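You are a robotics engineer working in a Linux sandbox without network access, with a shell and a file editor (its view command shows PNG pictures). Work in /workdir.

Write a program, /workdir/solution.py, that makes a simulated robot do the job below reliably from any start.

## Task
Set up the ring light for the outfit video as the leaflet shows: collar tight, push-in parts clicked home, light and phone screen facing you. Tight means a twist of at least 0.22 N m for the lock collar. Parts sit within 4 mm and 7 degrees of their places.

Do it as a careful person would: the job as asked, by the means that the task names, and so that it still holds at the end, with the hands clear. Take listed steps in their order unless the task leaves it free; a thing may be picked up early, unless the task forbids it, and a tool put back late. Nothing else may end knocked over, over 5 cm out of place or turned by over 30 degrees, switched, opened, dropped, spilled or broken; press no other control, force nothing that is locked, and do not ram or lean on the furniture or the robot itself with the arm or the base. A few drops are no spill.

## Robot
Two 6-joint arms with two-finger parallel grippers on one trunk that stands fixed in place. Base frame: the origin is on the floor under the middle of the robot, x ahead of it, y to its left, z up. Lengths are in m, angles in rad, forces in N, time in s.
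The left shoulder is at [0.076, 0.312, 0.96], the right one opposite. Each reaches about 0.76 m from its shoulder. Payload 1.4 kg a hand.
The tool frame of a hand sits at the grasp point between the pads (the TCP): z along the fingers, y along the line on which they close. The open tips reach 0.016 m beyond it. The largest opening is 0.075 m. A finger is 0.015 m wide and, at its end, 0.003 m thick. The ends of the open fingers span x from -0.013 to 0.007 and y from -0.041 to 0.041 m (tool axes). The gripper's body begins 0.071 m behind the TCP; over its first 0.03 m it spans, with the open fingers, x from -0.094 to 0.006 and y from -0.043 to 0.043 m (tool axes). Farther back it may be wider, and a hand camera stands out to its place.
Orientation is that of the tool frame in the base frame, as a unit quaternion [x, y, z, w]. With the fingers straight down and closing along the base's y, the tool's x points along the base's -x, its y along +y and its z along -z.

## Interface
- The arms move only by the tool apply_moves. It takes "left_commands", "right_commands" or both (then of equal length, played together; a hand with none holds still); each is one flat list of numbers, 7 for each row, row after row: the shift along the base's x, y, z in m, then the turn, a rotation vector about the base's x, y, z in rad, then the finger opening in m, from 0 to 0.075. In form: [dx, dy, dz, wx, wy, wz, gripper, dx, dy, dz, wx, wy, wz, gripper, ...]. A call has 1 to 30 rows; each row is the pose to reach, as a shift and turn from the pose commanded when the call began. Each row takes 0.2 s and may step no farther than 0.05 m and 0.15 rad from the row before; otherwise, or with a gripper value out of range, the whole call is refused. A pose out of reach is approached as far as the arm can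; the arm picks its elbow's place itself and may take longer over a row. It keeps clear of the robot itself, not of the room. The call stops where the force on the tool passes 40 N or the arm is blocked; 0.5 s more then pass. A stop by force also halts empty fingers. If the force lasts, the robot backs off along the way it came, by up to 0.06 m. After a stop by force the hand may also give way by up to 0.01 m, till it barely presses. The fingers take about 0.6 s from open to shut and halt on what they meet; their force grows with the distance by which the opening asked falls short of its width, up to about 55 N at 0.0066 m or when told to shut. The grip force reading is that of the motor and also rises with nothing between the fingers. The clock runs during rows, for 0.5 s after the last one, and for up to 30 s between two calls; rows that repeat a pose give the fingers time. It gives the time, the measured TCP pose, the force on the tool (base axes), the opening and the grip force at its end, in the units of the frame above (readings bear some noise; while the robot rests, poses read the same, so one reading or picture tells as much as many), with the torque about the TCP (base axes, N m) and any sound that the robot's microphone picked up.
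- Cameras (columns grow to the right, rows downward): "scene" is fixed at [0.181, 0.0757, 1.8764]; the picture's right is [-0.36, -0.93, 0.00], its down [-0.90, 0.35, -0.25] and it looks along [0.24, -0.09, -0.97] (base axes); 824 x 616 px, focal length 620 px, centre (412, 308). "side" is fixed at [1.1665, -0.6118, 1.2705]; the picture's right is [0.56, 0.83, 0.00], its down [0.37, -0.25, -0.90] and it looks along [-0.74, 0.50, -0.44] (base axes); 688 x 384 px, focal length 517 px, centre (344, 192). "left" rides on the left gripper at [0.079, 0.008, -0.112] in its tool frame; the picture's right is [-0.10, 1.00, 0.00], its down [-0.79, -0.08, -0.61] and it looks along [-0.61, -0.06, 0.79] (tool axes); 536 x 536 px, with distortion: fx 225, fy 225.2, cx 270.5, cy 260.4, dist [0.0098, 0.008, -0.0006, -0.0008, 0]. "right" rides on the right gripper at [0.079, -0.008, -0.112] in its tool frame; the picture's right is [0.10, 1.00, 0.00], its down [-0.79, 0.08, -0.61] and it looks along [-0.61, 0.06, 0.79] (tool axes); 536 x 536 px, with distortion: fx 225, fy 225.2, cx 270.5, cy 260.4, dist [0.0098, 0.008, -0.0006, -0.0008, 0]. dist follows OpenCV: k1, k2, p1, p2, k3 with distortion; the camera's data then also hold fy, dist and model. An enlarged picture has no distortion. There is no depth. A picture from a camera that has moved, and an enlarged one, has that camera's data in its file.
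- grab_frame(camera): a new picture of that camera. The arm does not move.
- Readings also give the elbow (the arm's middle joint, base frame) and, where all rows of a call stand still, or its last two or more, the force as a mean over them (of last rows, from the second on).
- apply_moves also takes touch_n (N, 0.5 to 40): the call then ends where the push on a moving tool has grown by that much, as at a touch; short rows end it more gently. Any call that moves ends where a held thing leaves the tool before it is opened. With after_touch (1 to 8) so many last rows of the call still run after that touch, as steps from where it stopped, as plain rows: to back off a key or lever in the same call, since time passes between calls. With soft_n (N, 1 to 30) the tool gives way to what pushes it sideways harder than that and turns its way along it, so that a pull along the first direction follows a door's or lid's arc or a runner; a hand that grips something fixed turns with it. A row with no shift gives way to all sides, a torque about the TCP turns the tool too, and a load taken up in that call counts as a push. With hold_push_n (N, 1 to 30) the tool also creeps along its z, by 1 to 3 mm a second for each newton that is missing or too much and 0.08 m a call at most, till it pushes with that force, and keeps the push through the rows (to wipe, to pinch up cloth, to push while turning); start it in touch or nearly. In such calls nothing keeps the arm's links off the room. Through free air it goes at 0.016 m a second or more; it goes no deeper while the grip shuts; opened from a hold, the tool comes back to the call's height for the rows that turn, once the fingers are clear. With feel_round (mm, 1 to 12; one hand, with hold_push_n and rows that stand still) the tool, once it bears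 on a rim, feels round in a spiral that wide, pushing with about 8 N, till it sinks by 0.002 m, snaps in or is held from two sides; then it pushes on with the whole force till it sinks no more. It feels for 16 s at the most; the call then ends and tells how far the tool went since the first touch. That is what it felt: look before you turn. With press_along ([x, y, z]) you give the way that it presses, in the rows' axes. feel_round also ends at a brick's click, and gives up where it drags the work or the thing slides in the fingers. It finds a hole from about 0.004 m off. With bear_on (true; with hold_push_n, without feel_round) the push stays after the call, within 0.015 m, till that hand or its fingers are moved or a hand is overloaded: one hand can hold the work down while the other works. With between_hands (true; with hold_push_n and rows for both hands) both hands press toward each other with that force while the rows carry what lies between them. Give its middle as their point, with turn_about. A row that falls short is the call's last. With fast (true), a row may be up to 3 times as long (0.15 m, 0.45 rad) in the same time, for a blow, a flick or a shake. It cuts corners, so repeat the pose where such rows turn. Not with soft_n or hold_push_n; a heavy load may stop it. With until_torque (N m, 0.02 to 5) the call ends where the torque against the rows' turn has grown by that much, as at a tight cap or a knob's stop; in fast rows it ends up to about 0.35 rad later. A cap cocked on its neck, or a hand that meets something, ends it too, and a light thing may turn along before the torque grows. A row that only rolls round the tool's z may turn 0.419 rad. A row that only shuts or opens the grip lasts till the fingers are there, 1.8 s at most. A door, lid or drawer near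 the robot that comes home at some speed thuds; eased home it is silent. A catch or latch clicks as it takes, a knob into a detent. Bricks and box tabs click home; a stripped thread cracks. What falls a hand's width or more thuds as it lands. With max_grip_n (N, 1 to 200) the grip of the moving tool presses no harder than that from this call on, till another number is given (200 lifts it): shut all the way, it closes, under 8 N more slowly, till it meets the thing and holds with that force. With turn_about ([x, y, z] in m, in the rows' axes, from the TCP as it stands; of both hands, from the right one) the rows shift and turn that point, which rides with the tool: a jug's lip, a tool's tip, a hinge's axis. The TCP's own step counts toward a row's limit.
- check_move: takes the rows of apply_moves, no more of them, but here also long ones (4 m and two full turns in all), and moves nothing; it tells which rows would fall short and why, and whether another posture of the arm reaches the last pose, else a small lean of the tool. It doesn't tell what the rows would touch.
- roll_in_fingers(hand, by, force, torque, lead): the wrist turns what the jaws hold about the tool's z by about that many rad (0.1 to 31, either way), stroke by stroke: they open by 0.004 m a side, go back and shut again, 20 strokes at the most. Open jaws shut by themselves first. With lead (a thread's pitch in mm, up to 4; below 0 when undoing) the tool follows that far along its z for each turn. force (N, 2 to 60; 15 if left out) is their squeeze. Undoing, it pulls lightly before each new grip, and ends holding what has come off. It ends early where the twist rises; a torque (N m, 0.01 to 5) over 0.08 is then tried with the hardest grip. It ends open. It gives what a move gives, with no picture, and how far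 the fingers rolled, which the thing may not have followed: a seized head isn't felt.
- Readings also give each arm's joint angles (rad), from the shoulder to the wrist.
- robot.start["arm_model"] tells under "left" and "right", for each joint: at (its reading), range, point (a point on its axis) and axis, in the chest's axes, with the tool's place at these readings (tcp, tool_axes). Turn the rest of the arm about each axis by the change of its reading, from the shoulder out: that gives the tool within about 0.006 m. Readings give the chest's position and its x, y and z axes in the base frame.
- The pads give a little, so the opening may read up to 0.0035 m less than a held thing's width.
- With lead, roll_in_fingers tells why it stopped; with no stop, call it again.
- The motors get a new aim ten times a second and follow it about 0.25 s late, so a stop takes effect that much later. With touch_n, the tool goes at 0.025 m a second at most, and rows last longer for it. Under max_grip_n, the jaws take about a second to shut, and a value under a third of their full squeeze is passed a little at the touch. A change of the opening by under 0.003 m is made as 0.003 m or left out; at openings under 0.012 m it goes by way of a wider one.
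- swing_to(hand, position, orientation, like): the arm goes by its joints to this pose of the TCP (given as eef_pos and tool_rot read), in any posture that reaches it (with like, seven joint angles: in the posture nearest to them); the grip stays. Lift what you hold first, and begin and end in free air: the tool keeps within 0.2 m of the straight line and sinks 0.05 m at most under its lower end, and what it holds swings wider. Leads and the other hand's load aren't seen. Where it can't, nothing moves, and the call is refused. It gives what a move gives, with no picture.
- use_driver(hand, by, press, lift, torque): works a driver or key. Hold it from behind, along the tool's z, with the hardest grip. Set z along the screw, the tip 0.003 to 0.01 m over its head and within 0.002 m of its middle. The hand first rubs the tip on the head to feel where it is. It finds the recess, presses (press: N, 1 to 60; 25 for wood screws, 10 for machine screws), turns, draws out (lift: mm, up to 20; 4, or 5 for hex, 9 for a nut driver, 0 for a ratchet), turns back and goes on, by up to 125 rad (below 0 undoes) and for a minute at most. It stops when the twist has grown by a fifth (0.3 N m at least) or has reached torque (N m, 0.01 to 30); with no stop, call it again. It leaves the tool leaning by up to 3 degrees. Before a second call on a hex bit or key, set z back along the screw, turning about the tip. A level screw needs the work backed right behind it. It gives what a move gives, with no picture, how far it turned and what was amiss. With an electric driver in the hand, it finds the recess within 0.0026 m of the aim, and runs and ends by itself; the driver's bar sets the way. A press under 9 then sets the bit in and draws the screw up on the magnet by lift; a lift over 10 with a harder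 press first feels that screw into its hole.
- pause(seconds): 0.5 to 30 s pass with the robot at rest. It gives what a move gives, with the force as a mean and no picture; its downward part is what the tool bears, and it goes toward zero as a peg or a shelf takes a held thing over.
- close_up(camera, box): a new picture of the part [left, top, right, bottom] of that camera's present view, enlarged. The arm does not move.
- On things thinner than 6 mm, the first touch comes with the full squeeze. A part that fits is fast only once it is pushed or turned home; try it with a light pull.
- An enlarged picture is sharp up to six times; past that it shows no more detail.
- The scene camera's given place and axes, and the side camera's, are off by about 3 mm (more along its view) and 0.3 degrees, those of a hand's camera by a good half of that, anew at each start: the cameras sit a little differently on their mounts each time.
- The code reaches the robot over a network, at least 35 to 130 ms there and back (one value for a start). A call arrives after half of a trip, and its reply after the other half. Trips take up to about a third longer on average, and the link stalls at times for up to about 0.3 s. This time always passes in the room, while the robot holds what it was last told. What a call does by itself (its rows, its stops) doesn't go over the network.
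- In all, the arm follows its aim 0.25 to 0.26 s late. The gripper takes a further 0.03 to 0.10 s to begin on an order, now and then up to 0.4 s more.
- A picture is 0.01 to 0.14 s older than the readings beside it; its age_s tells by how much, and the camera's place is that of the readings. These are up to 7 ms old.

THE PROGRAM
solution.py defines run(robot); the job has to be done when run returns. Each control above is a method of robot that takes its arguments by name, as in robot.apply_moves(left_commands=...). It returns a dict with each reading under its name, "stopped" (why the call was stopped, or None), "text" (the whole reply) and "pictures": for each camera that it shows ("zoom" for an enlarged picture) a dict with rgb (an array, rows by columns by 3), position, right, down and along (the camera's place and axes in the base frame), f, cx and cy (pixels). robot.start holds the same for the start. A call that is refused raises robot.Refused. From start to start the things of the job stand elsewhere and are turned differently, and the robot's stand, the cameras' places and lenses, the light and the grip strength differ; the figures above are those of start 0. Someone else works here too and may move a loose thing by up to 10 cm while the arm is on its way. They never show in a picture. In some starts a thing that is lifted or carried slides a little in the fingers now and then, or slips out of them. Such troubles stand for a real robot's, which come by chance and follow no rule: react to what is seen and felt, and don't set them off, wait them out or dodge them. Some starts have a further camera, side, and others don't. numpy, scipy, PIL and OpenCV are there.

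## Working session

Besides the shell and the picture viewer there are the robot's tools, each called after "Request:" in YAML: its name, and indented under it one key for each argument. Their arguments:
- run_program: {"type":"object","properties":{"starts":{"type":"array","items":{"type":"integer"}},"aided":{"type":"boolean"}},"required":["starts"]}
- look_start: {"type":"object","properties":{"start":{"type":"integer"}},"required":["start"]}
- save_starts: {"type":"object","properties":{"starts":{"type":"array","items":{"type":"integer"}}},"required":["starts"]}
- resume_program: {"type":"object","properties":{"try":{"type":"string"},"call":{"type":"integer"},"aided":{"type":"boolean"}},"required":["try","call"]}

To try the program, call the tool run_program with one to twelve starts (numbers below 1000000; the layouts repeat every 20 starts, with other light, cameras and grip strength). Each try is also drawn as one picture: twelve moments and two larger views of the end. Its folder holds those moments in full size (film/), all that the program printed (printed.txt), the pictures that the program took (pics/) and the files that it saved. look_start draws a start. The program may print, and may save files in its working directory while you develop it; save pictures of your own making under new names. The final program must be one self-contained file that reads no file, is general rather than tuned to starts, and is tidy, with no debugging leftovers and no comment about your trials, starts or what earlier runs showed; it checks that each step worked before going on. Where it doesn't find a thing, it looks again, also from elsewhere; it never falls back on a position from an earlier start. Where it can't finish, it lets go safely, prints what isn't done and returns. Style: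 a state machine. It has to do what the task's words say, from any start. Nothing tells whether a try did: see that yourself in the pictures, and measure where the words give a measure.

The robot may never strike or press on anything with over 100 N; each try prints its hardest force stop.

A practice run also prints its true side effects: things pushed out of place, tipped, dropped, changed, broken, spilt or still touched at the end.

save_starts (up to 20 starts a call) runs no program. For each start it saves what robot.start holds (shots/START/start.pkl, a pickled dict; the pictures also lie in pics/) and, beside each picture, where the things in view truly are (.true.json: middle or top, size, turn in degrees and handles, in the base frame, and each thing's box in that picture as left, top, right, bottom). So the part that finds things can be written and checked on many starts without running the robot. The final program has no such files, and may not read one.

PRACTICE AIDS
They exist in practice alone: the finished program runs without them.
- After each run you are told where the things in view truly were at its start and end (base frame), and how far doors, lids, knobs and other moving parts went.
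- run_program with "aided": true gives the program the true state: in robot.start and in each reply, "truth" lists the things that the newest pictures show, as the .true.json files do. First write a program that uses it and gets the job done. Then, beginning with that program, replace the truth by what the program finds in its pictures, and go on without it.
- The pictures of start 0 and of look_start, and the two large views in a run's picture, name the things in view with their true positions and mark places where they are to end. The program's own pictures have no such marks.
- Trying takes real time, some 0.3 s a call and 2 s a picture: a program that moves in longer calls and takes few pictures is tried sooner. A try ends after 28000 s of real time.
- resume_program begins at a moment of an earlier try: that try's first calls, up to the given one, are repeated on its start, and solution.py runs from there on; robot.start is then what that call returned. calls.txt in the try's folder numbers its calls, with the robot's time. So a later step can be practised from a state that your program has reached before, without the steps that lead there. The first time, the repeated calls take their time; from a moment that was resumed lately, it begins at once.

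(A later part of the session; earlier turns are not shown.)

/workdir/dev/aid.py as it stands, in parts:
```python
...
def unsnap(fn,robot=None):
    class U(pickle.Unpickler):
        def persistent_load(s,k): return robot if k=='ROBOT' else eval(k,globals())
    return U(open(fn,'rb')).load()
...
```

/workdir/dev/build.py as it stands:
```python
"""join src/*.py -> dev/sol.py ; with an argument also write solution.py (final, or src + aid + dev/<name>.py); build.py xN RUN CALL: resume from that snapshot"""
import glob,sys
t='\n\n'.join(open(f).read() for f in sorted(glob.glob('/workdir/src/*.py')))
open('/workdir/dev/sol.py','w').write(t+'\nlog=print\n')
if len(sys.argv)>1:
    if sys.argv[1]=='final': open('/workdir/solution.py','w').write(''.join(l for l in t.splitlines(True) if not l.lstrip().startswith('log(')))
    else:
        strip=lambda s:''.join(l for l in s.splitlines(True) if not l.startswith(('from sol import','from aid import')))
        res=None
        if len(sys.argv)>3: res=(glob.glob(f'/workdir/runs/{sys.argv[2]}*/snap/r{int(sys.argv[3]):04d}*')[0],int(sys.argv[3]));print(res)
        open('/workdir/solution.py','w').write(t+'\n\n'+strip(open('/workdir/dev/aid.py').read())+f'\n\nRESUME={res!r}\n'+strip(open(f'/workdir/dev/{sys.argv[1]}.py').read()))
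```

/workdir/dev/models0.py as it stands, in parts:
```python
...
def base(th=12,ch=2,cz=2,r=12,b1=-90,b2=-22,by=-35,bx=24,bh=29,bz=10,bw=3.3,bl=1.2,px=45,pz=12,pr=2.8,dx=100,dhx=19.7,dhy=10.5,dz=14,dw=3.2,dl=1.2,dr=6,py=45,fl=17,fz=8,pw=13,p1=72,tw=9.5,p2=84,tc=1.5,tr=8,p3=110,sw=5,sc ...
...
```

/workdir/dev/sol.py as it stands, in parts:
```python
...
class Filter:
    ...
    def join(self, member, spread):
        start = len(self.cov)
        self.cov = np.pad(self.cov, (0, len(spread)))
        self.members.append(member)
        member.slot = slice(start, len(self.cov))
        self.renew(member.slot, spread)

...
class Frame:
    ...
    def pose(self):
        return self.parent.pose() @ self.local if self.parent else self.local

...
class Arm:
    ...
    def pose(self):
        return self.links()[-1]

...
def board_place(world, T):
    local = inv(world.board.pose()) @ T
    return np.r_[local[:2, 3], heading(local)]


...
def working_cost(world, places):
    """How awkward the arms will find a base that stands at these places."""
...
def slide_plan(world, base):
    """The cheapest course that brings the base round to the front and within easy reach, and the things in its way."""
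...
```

```bash
cd /workdir; md5sum solution.py; grep -n "EASY_WORK\|STEEPER" -r src/*.py; wc solution.py; ls /tmp/final_050
```

```text
81d674ce807813d7d81eefd09cfde82b  solution.py
src/i_slide.py:8:EASY_WORK = 3.5
src/i_slide.py:9:STEEPER = 4.
src/i_slide.py:113:    goal_costs += STEEPER * (goal_costs - EASY_WORK).clip(0)
  2815  16908 139014 solution.py
solution.py
src
```

```bash
cd /workdir; cat src/i_slide.py
```

```text
# ---------------------------------------------------------------------------------------------------------------------
# The base is too heavy to lift, so it is slid and turned by its post. Its places are (x, y, yaw) on the board.

PLATE = np.array([.13, .075])
SWEEP_ROOM = .016
WORK_ROOM = .022
FEET = box((-115, 115), (-60, 60), (0,))
EASY_WORK = 3.5
STEEPER = 4.
FELT_EDGE = .163
SAFE_EDGE = .14
END_LIFT = .006
END_LIFTS = (8., 10., 12., 14.)
LONGEST_LIFT_LEAD = .07
SLIDE_FRICTION = 9.
FRICTION_RADIUS = .1
SWING_TOLLS = {.06: 0., .03: 3.}


def on_board(world, places):
    return world.board.pose() @ shift(places * [1, 1, 0]) @ turn(2, places[..., 2])


def board_place(world, T):
    local = inv(world.board.pose()) @ T
    return np.r_[local[:2, 3], heading(local)]


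def stretch(way):
    """How far a change of place takes the plate's rim."""
    return norm(way[..., :2]) + FRICTION_RADIUS * abs(way[..., 2])


def course_through(*places, spacing=.012):
    legs = [np.linspace(a, b, int(stretch(b - a) / spacing) + 2)[1:] for a, b in zip(places, places[1:]) if stretch(b - a) > MM]
    return np.concatenate([[places[0]], *legs])


def swing(pivot, yaw, radius):
    """Places that bring the plate round to the front about a point near its front edge, so that the post is pulled, not wrung."""
    yaws = np.linspace(yaw, 0, int(abs(yaw) / .22) + 2)
    return np.c_[pivot[:2] + radius * np.c_[-np.sin(yaws), np.cos(yaws)], yaws]


def plate_gaps(places, points):
    """Distances of points on the board from the plate, at each of its places."""
    away = points[:, :2] - places[:, None, :2]
    c, s = np.cos(places[:, 2:]), np.sin(places[:, 2:])
    local = np.stack([c * away[..., 0] + s * away[..., 1], c * away[..., 1] - s * away[..., 0]], -1)
    return norm((abs(local) - PLATE + .012).clip(0)) - .012


def feet_across(places):
    """How far each foot stands from the board's middle line, at each place."""
    return abs(places[..., 1:2] + np.stack([np.sin(places[..., 2]), np.cos(places[..., 2])], -1) @ FEET[:, :2].T)


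def overhang(places):
    return max(feet_across(places).max() - SAFE_EDGE, 0)


def caught(place):
    """Whether a foot hangs over the board's edge, where it would drag the board along."""
    return feet_across(place).max() > FELT_EDGE


def swept_points(world, course):
    """Points over all the floor that the plate passes on its course."""
    x, y = np.meshgrid(np.linspace(-1, 1, 24), np.linspace(-1, 1, 16))
    plate = np.c_[np.c_[x.ravel(), y.ravel()] * (PLATE + SWEEP_ROOM), np.full(x.size, .012)]
    return apply(on_board(world, course[::-2]), plate).reshape(-1, 3)


def working_cost(world, places):
    """How awkward the arms will find a base that stands at these places."""
    T = on_board(world, places)
    post, socket = (apply(T, np.array([[x, POST[1], 0]]) * MM)[:, 0, :2] for x in (0, -SOCKET))
    reaches = np.c_[norm(post - world.right.shoulder[:2]) - .45, norm(socket - world.left.shoulder[:2]) - .52,
                    norm(post - world.left.shoulder[:2]) - .61].clip(0)
    return reaches @ [25, 15, 25] + reaches ** 2 @ [250, 100, 250]


def slide_plan(world, base):
    """The cheapest course that brings the base round to the front and within easy reach, and the things in its way."""
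    start, back = board_place(world, base.pose()), inv(world.board.pose())
    others = [thing for thing in world.things if thing.known and thing is not base and not thing.rides_on(base)]
    outlines = []
    for thing in others:
        points = apply(back @ thing.pose(), thing.shape.cloud)
        points = points[points[:, 2] > .003]
        outlines.append(points[np.unique(np.round(points[:, :2] / .008), axis=0, return_index=True)[1]])
    points, firsts = np.concatenate(outlines), np.cumsum([0] + [len(outline) for outline in outlines[:-1]])
    prices = np.array([{CROSSBAR: 4.}.get(thing.kind, 1.5 if thing.kind.loose else 1e3) + 3 * thing.moves for thing in others])
    leeway = plate_gaps(start[None], points)[0] - .003

    def met(places, room):
        return np.logical_or.reduceat((plate_gaps(places, points) < np.minimum(room, leeway)).any(0), firsts)

    def swept(*places):
        return met(course_through(*places, spacing=.025), SWEEP_ROOM)

    if caught(start):
        inside = start - [0, np.sign(start[1]) * overhang(start), 0]
        return course_through(start, inside), list(itertools.compress(others, swept(start, inside)))

    def grid(xs, ys):
        return np.array([(x, y, 0) for x in xs for y in ys]) * MM

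    goals = np.r_[grid(range(10, 200, 15), range(-78, 50, 15)), [np.clip(start * [1, 1, 0], [0, -.095, 0], [.2, .06, 0])]]
    crowding = np.logical_or.reduceat(plate_gaps(goals, points) < WORK_ROOM * (goals != goals[-1]).any(1)[:, None] * .3
                                      + WORK_ROOM * .7, firsts, 1)
    goal_costs = working_cost(world, goals)
    goal_costs += STEEPER * (goal_costs - EASY_WORK).clip(0)
    likely = np.argsort(goal_costs + crowding @ prices)[:40]
    pivots = list(grid(range(-25, 141, 25), range(-85, 16, 20))) if abs(start[2]) > .15 else []
    turns, offers = [], []
    for radius, yaw in itertools.product(SWING_TOLLS, (start[2], start[2] - np.sign(start[2]) * 2 * PI)):
        for pivot in [start - swing(ORIGIN, yaw, radius)[0], *pivots] if abs(yaw) < 4 else []:
            places = np.r_[[np.r_[start[:2], yaw]], swing(pivot, yaw, radius)]
            before = swept(*places)
            toll = abs(yaw) * (SWING_TOLLS[radius] + .2 * working_cost(world, places[1:]).mean() + 60 * overhang(places[1:]))
            toll += 600 * max(overhang(course_through(*places)) - max(overhang(start), .012), 0)
            toll += 2 * stretch(np.diff(places, axis=0)).sum()
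            if before @ prices < 1e3:
                offers += [(toll + 2 * stretch(goals[k] - places[-1]) + goal_costs[k], before | crowding[k], len(turns), goals[k])
                           for k in likely]
                turns.append(places)

    @lru_cache(None)
    def parking_cost(bar, n):
        """The crossbar is so long that a turn has to leave it a place to lie."""
        keep_out = swept_points(world, course_through(*turns[n]))
        return 2 * min(free_places(world, bar, [bar.kind.lying(bar.pose())], (0, PI / 2), 1, keep_out)[1], default=20)

    best = np.inf, None, None
    for cost, hit, n, goal in sorted(offers, key=lambda offer: offer[0] + offer[1] @ prices):
        if cost + hit @ prices >= best[0]:
            break
        hit = hit | swept(turns[n][-1], goal)
        cost += hit @ prices + sum(parking_cost(thing, n) for thing in itertools.compress(others, hit) if thing.kind is CROSSBAR)
        best = min(best, (cost, hit, (*turns[n], goal)), key=lambda offer: offer[0])
    if best[0] > 1e3:
        raise Setback('the base is hemmed in')
    return course_through(*best[2]), list(itertools.compress(others, best[1]))


def teeters(world, thing):
    """Whether a thing lies so near an edge that a jolt to the board might tip it or roll it off."""
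    if thing.parent or thing.moves > 2:
        return False
    T, half = inv(world.board.pose()) @ thing.pose(), BOARD.shape.high[:2]
    middle = apply(T, thing.shape.middle)[:2]
    if thing.kind is CROSSBAR:
        return middle[1] < -.14 and T[2, :3] @ thing.kind.lying(T) < .99
    rolls = thing.kind.round and abs(T[2, 2]) < .3
    return rolls and (abs(middle) < half).all() and (abs(middle) + .012 * abs(T[1::-1, 2]) > half).any()


def slide_grip(world, base, course):
    """The arm and grip that take the base farthest along its course, and how many places of it they cover."""
    grips, widths, costs, _ = base.kind.grips
    spanning = (costs == 0) & (-.78 < grips[:, 2, 2]) & (grips[:, 2, 2] < -.3)
    grips, widths = grips[spanning] @ shift(.006 * UP), widths[spanning]
    tools = on_board(world, course)[:, None] @ grips
    cloud, offers = world.obstacles(without=[thing for thing in world.things if thing is base or thing.rides_on(base)]), []
    for arm in world.arms:
        strains = strain(arm.solve(tools))
        strains[0] = np.maximum(strains[0], strain(arm.solve(backed(tools[0], STAND_OFF))))
        covered = np.logical_and.accumulate(strains < 4.5)
        for k in np.flatnonzero(covered[1]):
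            count = covered[:, k].sum()
            cost = strains[:count, k].mean() + world.snag_costs(tools[0, k]) - count - 8 * (count == len(course))
            offers.append((cost, arm, k, count))
    found = []
    for cost, arm, k, count in sorted(offers, key=lambda offer: offer[0]):
        if found and cost > min(offer[0] for offer in found):
            break

        def clear(T, opening=widths[k]):
            return world.gap(arm.body(arm.true_links(arm.solve(T)), opening), cloud) > .012

        if clear(backed(tools[0, k], STAND_OFF), OPEN):
            cut = next((n for n in range(count) if not clear(tools[n, k])), count)
            while cut > 1 and not (np.isfinite(strain(arm.solve(backed(tools[cut - 1, k], STAND_OFF))))
                                   and clear(backed(tools[cut - 1, k], STAND_OFF), OPEN)):
                cut -= 1
            if cut > 1:
                found.append((cost + count - cut + 8 * (cut < count == len(course)), Leg(arm, grips[k], widths[k]), cut))
    if not found:
        raise Setback('no grip can slide the base')
    return min(found, key=lambda offer: offer[0])[1:]


def drag(hands, base, leg, places, lag):
    """Drag the gripped base through a few places, leading it by its friction and its lag. Returns whether it went freely."""
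    world, arm = hands.world, leg.arm
    ways = np.diff(places, axis=0)[[*range(len(places) - 1), -1]]
    aims = on_board(world, np.r_[places[1:], places[-1:]] + np.outer(np.linspace(0, 1, len(places) + 1)[1:] ** .5, lag))
    pushes = [wrench(world.board.pose()[:3, :2] @ way[:2], T[:3, 3], way[2] * FRICTION_RADIUS * UP)
              for T, way in zip(aims, unit(ways * [1, 1, FRICTION_RADIUS]) * SLIDE_FRICTION)]
    path = arm.solve(aims @ leg.grip)
    free = np.isfinite(strain(path)).all() and not arm.follow(path, pushes=pushes, free=False)
    base.loosen([4, 4, 4], [3, 3, 8], about=arm.pose()[:3, 3])
    hands.check_hold(arm)
    return free


def lift_in(hands, base, leg, course):
    """Bring caught feet back onto the board: lift that end of the gripped base, harder till it rises, then draw it inward."""
    arm = leg.arm
    start, end = arm.pose(), FEET[feet_across(course[0]) > FELT_EDGE].mean(0)
    way = np.diff(on_board(hands.world, course[[0, -1]])[:, :3, 3], axis=0)[0]
    upward = wrench(UP, apply(base.pose(), .4 * end))
    lead = difference(arm.tool(arm.q + arm.give(arm.q, upward) - arm.give(arm.q, NO_WRENCH)), arm.tool(arm.q))

    def heave(lift, shares):
        path = arm.solve(shift(np.outer(shares, way)) @ raised(start, END_LIFT))
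        led = min(lift, LONGEST_LIFT_LEAD / norm(lead[:3]))
        pushes = [led * upward + wrench(3 * share * unit(way), start[:3, 3]) for share in shares]
        arm.follow(path, pushes=pushes, free=False, hold_push_n=lift, press_along=[0, 0, 1])
        log('LIFT', lift, led, (arm.pose() - start)[:3, 3] * 1e3, way * 1e3, arm.force, arm.torque)

    for lift in END_LIFTS:
        heave(lift, np.zeros(10))
        if (arm.pose() - start)[2, 3] > END_LIFT:
            break
    heave(lift, np.r_[np.zeros(6), np.linspace(0, 1, 9), 1])
    arm.slacken(arm.solve(raised(arm.pose(), (start - arm.pose())[2, 3])))
    base.loosen([4, 4, 4], [3, 3, 8], about=arm.pose()[:3, 3])
    hands.check_hold(arm)


def drag_along(hands, base, leg, course):
    """Take the gripped base along the course, a stretch at a time, for as long as it follows the hand."""
    world, arm = hands.world, leg.arm
    parts, lag = np.array_split(np.arange(1, len(course)), -(-len(course) // 5)), np.zeros(3)
    for part in parts + [parts[-1][-1:]] * 2:
        if not drag(hands, base, leg, course[part[0] - 1:part[-1] + 1], lag):
            break
        place = board_place(world, base.pose())
        miss = course[part[-1]] - place
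        miss[2] = (miss[2] + PI) % (2 * PI) - PI
        slipped = abs(arm.width - arm.held_width) > .0035 or (arm.pose() - base.pose() @ leg.grip)[2, 3] > .009
        log('SLIDE miss', miss * 1e3, 'tilt', base.pose()[:3, 2], 'z', base.pose()[2, 3], slipped)
        arrived = part[-1] == len(course) - 1 and norm(miss[:2]) < .008 and abs(miss[2]) < .03
        if arrived or slipped or caught(place) or norm(miss[:2]) > .025 or abs(miss[2]) > .3:
            break
        lag = (lag + .7 * miss).clip([-.02, -.02, -.12], [.02, .02, .12])


def slide(hands, base, course):
    """Move the base as far along its course as one grip allows, and see where it and the board are then."""
    world = hands.world
    leg, count = slide_grip(world, base, course)
    hands.grip(base, leg)
    (lift_in if caught(course[0]) else drag_along)(hands, base, leg, course[:count])
    hands.let_go(leg.arm)
    base.put(on_board(world, board_place(world, base.pose())), [6, 6, .7], [.4, .4, 3])
    for thing in world.things:
        if thing.known and not thing.parent and thing not in (base, world.leaflet):
            thing.loosen([4, 4, 0], [0, 0, .4])
    if not world.look(leg.arm.camera, base):
        raise Setback('the base is not where it was slid to')
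    world.park(leg.arm)
    world.board.known = look_at_board(world, world.scene)
```

```bash
cd /workdir/dev; cat /tmp/e.py | head -80; ls -t /tmp/*.py | head -5
```

```text
import glob,json,numpy as np
for s in (120,126,127,122,129):
    d=f'/workdir/runs/050_start{s}'
    L=[l.split() for l in open(d+'/calls.txt')]
    calls=[(int(l[0]),float(l[1])) for l in L if 'close_up' in l]
    files=sorted(glob.glob(d+'/pics/*zoom.png'),key=lambda f:int(f.split('/')[-1].split('_')[0]))
    P={n:np.array(json.load(open(f[:-3]+'json'))['position']) for (n,t),f in zip(calls,files)}
    o=''
    for l in L:
        n=int(l[0]);o+={'apply_moves':'m','swing_to':'w'}.get(l[3]) or ('S' if P[n][2]>1.6 else '(%d:%.0f,%.0f,%.0f)'%(n,*P[n]*100))
    import re
    for m in re.finditer(r'S{4,}',o):
        print(s,o[max(0,m.start()-150):m.end()+25])
    print()
/tmp/e.py
/tmp/e2.py
/tmp/u.py
/tmp/t.py
/tmp/s3.py
```

```bash
cd /workdir/dev; cat /tmp/e2.py | head -80; echo ------; cat /tmp/t.py | head -40; echo -----; cat /tmp/u.py
```

```text
from aid import *
import sol,glob
from multiprocessing import Pool
def one(fn):
    A,_=unsnap(fn);w=A.world;s=fn.split('/')[-3][-8:]+' '+fn.split('/')[-1][1:5]
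    first=fn in FIRST
    res=[]
    for steep,mv in ((0,0),(4,0))+(((4,2),) if first else ()):
        sol.STEEPER=steep
        if mv: A.parts['crossbar'].moves+=mv
        try:
            c,h=slide_plan(w,A.base);res.append('%.1f%s'%(working_cost(w,c[-1:])[0],[t.name[:4] for t in h]))
        except Setback as e: res.append(str(e))
    return s+' '+' | '.join(res) if first or res[0]!=res[1] else None
F=[];FIRST=[]
for d in sorted(glob.glob('/workdir/runs/04[67]_*')):
    f=sorted(glob.glob(d+'/snap/r*place_base*'));F+=f;FIRST+=f[:1]
print(len(F))
with Pool(2) as p:
    for r in p.imap(one,F):
        if r: print(r,flush=True)
------
import aid
from aid import *
import glob,re
from multiprocessing import Pool
def one(d):
    out=[]
    for st in('fetch','press'):
        m=re.search(r'#(\d+) STATE %s ring'%st,open(d+'/log.txt').read())
        if not m: continue
        A,_=unsnap(f'{d}/snap/r{int(m.group(1)):04d}_{st}.pkl');t=A.part
        P=Planner(A.world,t,*A.seating()) if st=='fetch' else Planner(A.world,t,[t.pose()],seating=True,tilt_cost=12.)
        aid._solve(P);k=P.chain[0][1]%len(P.grips);out.append(chain_text(P)+' slant%.0f'%np.degrees(np.arcsin(abs(P.grips[k][1,1]))))
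    return d[-3:],out
for r in Pool(4).map(one,sorted(glob.glob('/workdir/runs/04[67]_*'))): print(*r)
-----
import ast,re,collections
src=open('/workdir/solution.py').read();t=ast.parse(src)
names=collections.Counter(re.findall(r'[A-Za-z_]\w*',src))
defs=set()
for n in ast.walk(t):
    if isinstance(n,(ast.FunctionDef,ast.ClassDef)): defs.add(n.name)
for n in t.body:
    if isinstance(n,ast.Assign):
        for x in n.targets:
            for y in ast.walk(x):
                if isinstance(y,ast.Name): defs.add(y.id)
    if isinstance(n,(ast.Import,ast.ImportFrom)):
        for a in n.names: defs.add(a.asname or a.name)
print('unused',[d for d in defs if names[d]<2 and not d.startswith('__')])
# locals assigned and never read
for f in ast.walk(t):
    if isinstance(f,ast.FunctionDef):
        st={n.id for n in ast.walk(f) if isinstance(n,ast.Name) and isinstance(n.ctx,ast.Store)}
        ld={n.id for n in ast.walk(f) if isinstance(n,ast.Name) and isinstance(n.ctx,ast.Load)}
        u=[s for s in st-ld if s!='_']
        if u: print(f.name,u)
print('longest line',max(map(len,src.splitlines())))
```

```bash
cd /workdir/dev; sed -i 's/^EASY_WORK = 3.5/EASY_WORK = 4./' ../src/i_slide.py; python build.py; time timeout 400 ./py /tmp/e2.py
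```

```text
127
_start80 0033 0.4['seco', 'remo'] | 0.4['seco', 'remo'] | 0.4['seco', 'remo']
_start82 0058 0.8['cros'] | 0.8['cros'] | 0.8['cros']
_start83 0035 10.6[] | 10.6[] | 10.6[]
_start86 0033 0.5['knob'] | 0.5['knob'] | 0.5['knob']
_start87 0036 3.8[] | 3.8[] | 3.8[]
_start88 0033 1.3[] | 1.3[] | 1.3[]
_start89 0033 11.0['cros'] | 11.0['cros'] | 11.0['cros']
_start90 0033 0.4['cros', 'knob'] | 0.4['cros', 'knob'] | 0.4['cros', 'knob']
_start91 0033 1.2[] | 1.2[] | 1.2[]
_start93 0034 0.0['coll'] | 0.0['coll'] | 0.0['coll']
_start96 0034 5.2[] | 5.2[] | 5.2[]
_start97 0037 10.4[] | 10.4[] | 10.4[]
start100 0033 1.6['remo'] | 1.6['remo'] | 1.6['remo']
start101 0034 0.0[] | 0.0[] | 0.0[]
start104 0033 0.0['cros'] | 0.0['cros'] | 3.3['micr']
start105 0033 5.8['seco', 'remo', 'micr'] | 2.9['cros', 'seco', 'remo', 'micr'] | 2.9['cros', 'seco', 'remo', 'micr']
start105 0052 5.8['seco', 'remo', 'micr'] | 2.9['cros', 'seco', 'remo', 'micr']
start105 0075 5.8['remo', 'micr'] | 2.9['cros', 'remo', 'micr']
start105 0099 5.8['micr'] | 2.9['cros', 'micr']
start105 0120 5.8[] | 2.9['cros']
start105 0150 5.2[] | 2.4['cros']
start108 0034 0.0['batt'] | 0.0['batt'] | 0.0['batt']
start109 0037 10.9['cros'] | 10.9['cros'] | 10.9['cros']
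start111 0033 1.3[] | 1.3[] | 1.3[]
start112 0035 0.0['batt', 'knob'] | 0.0['batt', 'knob'] | 0.0['batt', 'knob']
start114 0033 1.9['cros'] | 1.9['cros'] | 1.9['cros']
start115 0035 0.9[] | 0.9[] | 0.9[]
start118 0033 0.0['cros', 'wind', 'micr'] | 0.0['cros', 'wind', 'micr'] | 0.0['cros', 'wind', 'micr']
start119 0034 0.2['seco', 'wind'] | 0.2['seco', 'wind'] | 0.2['seco', 'wind']
real	0m14.141s
user	0m26.728s
sys	0m0.635s
```

```bash
cd /workdir/dev; cat > /tmp/e3.py <<'E'
from aid import *
import sol,glob
from multiprocessing import Pool
def one(fn):
    A,_=unsnap(fn);w=A.world;s=fn.split('/')[-3][-8:]+' '+fn.split('/')[-1][1:5]
    res=['now %.1f'%working_cost(w,board_place(w,A.base.pose())[None]*[1,1,0])[0]]
    m0=A.parts['crossbar'].moves
    for mv in (0,2,4):
      for steep,easy in ((0,0),(4,4),(4,5),(6,6)):
        sol.STEEPER=steep;sol.EASY_WORK=easy
        A.parts['crossbar'].moves=m0+mv
        try:
            c,h=slide_plan(w,A.base);res.append('%.1f%s'%(working_cost(w,c[-1:])[0],''.join(t.name[:2] for t in h)))
        except Setback as e: res.append(str(e))
      res.append('||')
    return s+' '+' '.join(res)
F=[]
for d in sorted(glob.glob('/workdir/runs/04[67]_*')):
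    f=sorted(glob.glob(d+'/snap/r*place_base*'));F+=f[:1]
with Pool(3) as p:
    for r in p.imap(one,F):
        if r: print(r,flush=True)
E
time timeout 400 ./py /tmp/e3.py
```

```text
_start80 0033 now 11.6 0.4sere 0.4sere 0.4sere 0.4sere || 0.4sere 0.4sere 0.4sere 0.4sere || 0.4sere 0.4sere 0.4sere 0.4sere ||
_start82 0058 now 12.8 0.8cr 0.8cr 0.8cr 0.8cr || 0.8cr 0.8cr 0.8cr 0.8cr || 2.7cr 0.8cr 0.8cr 0.8cr ||
_start83 0035 now 1.9 10.6 10.6 10.6 10.6 || 10.6 10.6 10.6 10.6 || 10.6 10.6 10.6 10.6 ||
_start86 0033 now 12.7 0.5kn 0.5kn 0.5kn 0.5kn || 0.5kn 0.5kn 0.5kn 0.5kn || 0.5kn 0.5kn 0.5kn 0.5kn ||
_start87 0036 now 7.4 3.8 3.8 3.8 3.8 || 3.8 3.8 3.8 3.8 || 3.8 3.8 3.8 3.8 ||
_start88 0033 now 8.8 1.3 1.3 1.3 1.3 || 1.3 1.3 1.3 1.3 || 1.3 1.3 1.3 1.3 ||
_start89 0033 now 16.2 11.0cr 11.0cr 11.0cr 11.0cr || 11.0cr 11.0cr 11.0cr 11.0cr || 11.0cr 11.0cr 11.0cr 11.0cr ||
_start90 0033 now 9.1 0.4crkn 0.4crkn 0.4crkn 0.4crkn || 9.1 0.4crkn 0.4crkn 0.4crkn || 9.1 0.4crkn 0.4crkn 0.4crkn ||
_start91 0033 now 4.7 1.2 1.2 1.2 1.2 || 1.2 1.2 1.2 1.2 || 1.2 1.2 1.2 1.2 ||
_start93 0034 now 4.9 0.0co 0.0co 0.0co 0.0co || 0.0co 0.0co 0.0co 0.0co || 0.0co 0.0co 0.0co 0.0co ||
_start96 0034 now 9.3 5.2 5.2 5.2 5.2 || 5.2 5.2 5.2 5.2 || 5.2 5.2 5.2 5.2 ||
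_start97 0037 now 4.7 10.4 10.4 10.4 10.4 || 10.4 10.4 10.4 10.4 || 10.4 10.4 10.4 10.4 ||
start100 0033 now 9.6 1.6re 1.6re 1.6re 1.6re || 1.6re 1.6re 1.6re 1.6re || 1.6re 1.6re 1.6re 1.6re ||
start101 0034 now 4.3 0.0 0.0 0.0 0.0 || 0.0 0.0 0.0 0.0 || 0.0 0.0 0.0 0.0 ||
start104 0033 now 4.9 0.0cr 0.0cr 0.0cr 0.0cr || 3.3mi 3.3mi 3.3mi 3.3mi || 3.3mi 3.3mi 3.3mi 3.3mi ||
start105 0033 now 18.9 5.8seremi 2.9crseremi 2.9crseremi 5.8seremi || 5.8seremi 2.9crseremi 5.8seremi 5.8seremi || 5.8seremi 5.8seremi 5.8seremi 5.8seremi ||
start108 0034 now 10.9 0.0ba 0.0ba 0.0ba 0.0ba || 0.0ba 0.0ba 0.0ba 0.0ba || 0.0ba 0.0ba 0.0ba 0.0ba ||
start109 0037 now 15.8 10.9cr 10.9cr 10.9cr 10.9cr || 10.9cr 10.9cr 10.9cr 10.9cr || 10.9cr 10.9cr 10.9cr 10.9cr ||
start111 0033 now 5.5 1.3 1.3 1.3 1.3 || 1.3 1.3 1.3 1.3 || 1.3 1.3 1.3 1.3 ||
start112 0035 now 2.6 0.0bakn 0.0bakn 0.0bakn 0.0bakn || 0.0bakn 0.0bakn 0.0bakn 0.0bakn || 0.0bakn 0.0bakn 0.0bakn 0.0bakn ||
start114 0033 now 6.6 1.9cr 1.9cr 1.9cr 1.9cr || 1.9cr 1.9cr 1.9cr 1.9cr || 1.9cr 1.9cr 1.9cr 1.9cr ||
start115 0035 now 4.4 0.9 0.9 0.9 0.9 || 0.9 0.9 0.9 0.9 || 0.9 0.9 0.9 0.9 ||
start118 0033 now 8.4 0.0crwimi 0.0crwimi 0.0crwimi 0.0crwimi || 8.4 0.0crwimi 0.0crwimi 0.0crwimi || 8.4 0.0crwimi 0.0crwimi 0.0crwimi ||
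start119 0034 now 8.8 0.2sewi 0.2sewi 0.2sewi 0.2sewi || 0.2sewi 0.2sewi 0.2sewi 0.2sewi || 0.2sewi 0.2sewi 0.2sewi 0.2sewi ||
real	0m15.040s
user	0m27.138s
sys	0m1.145s
```

```bash
cd /workdir/dev; sed -i 's/^EASY_WORK = 4\./EASY_WORK = 6./; s/^STEEPER = 4\./HARD_WORK_PRICE = 6./; s/goal_costs += STEEPER/goal_costs += HARD_WORK_PRICE/' ../src/i_slide.py; python build.py final; python /tmp/u.py; python -m py_compile ../solution.py && echo ok; diff ../solution.py /tmp/final_050/solution.py; md5sum ../solution.py
```

```text
unused []
longest line 141
ok
2212,2213d2211
< EASY_WORK = 6.
< HARD_WORK_PRICE = 6.
2317d2314
<     goal_costs += HARD_WORK_PRICE * (goal_costs - EASY_WORK).clip(0)
8de761be4e051bf3a601edf003111a34  ../solution.py
```

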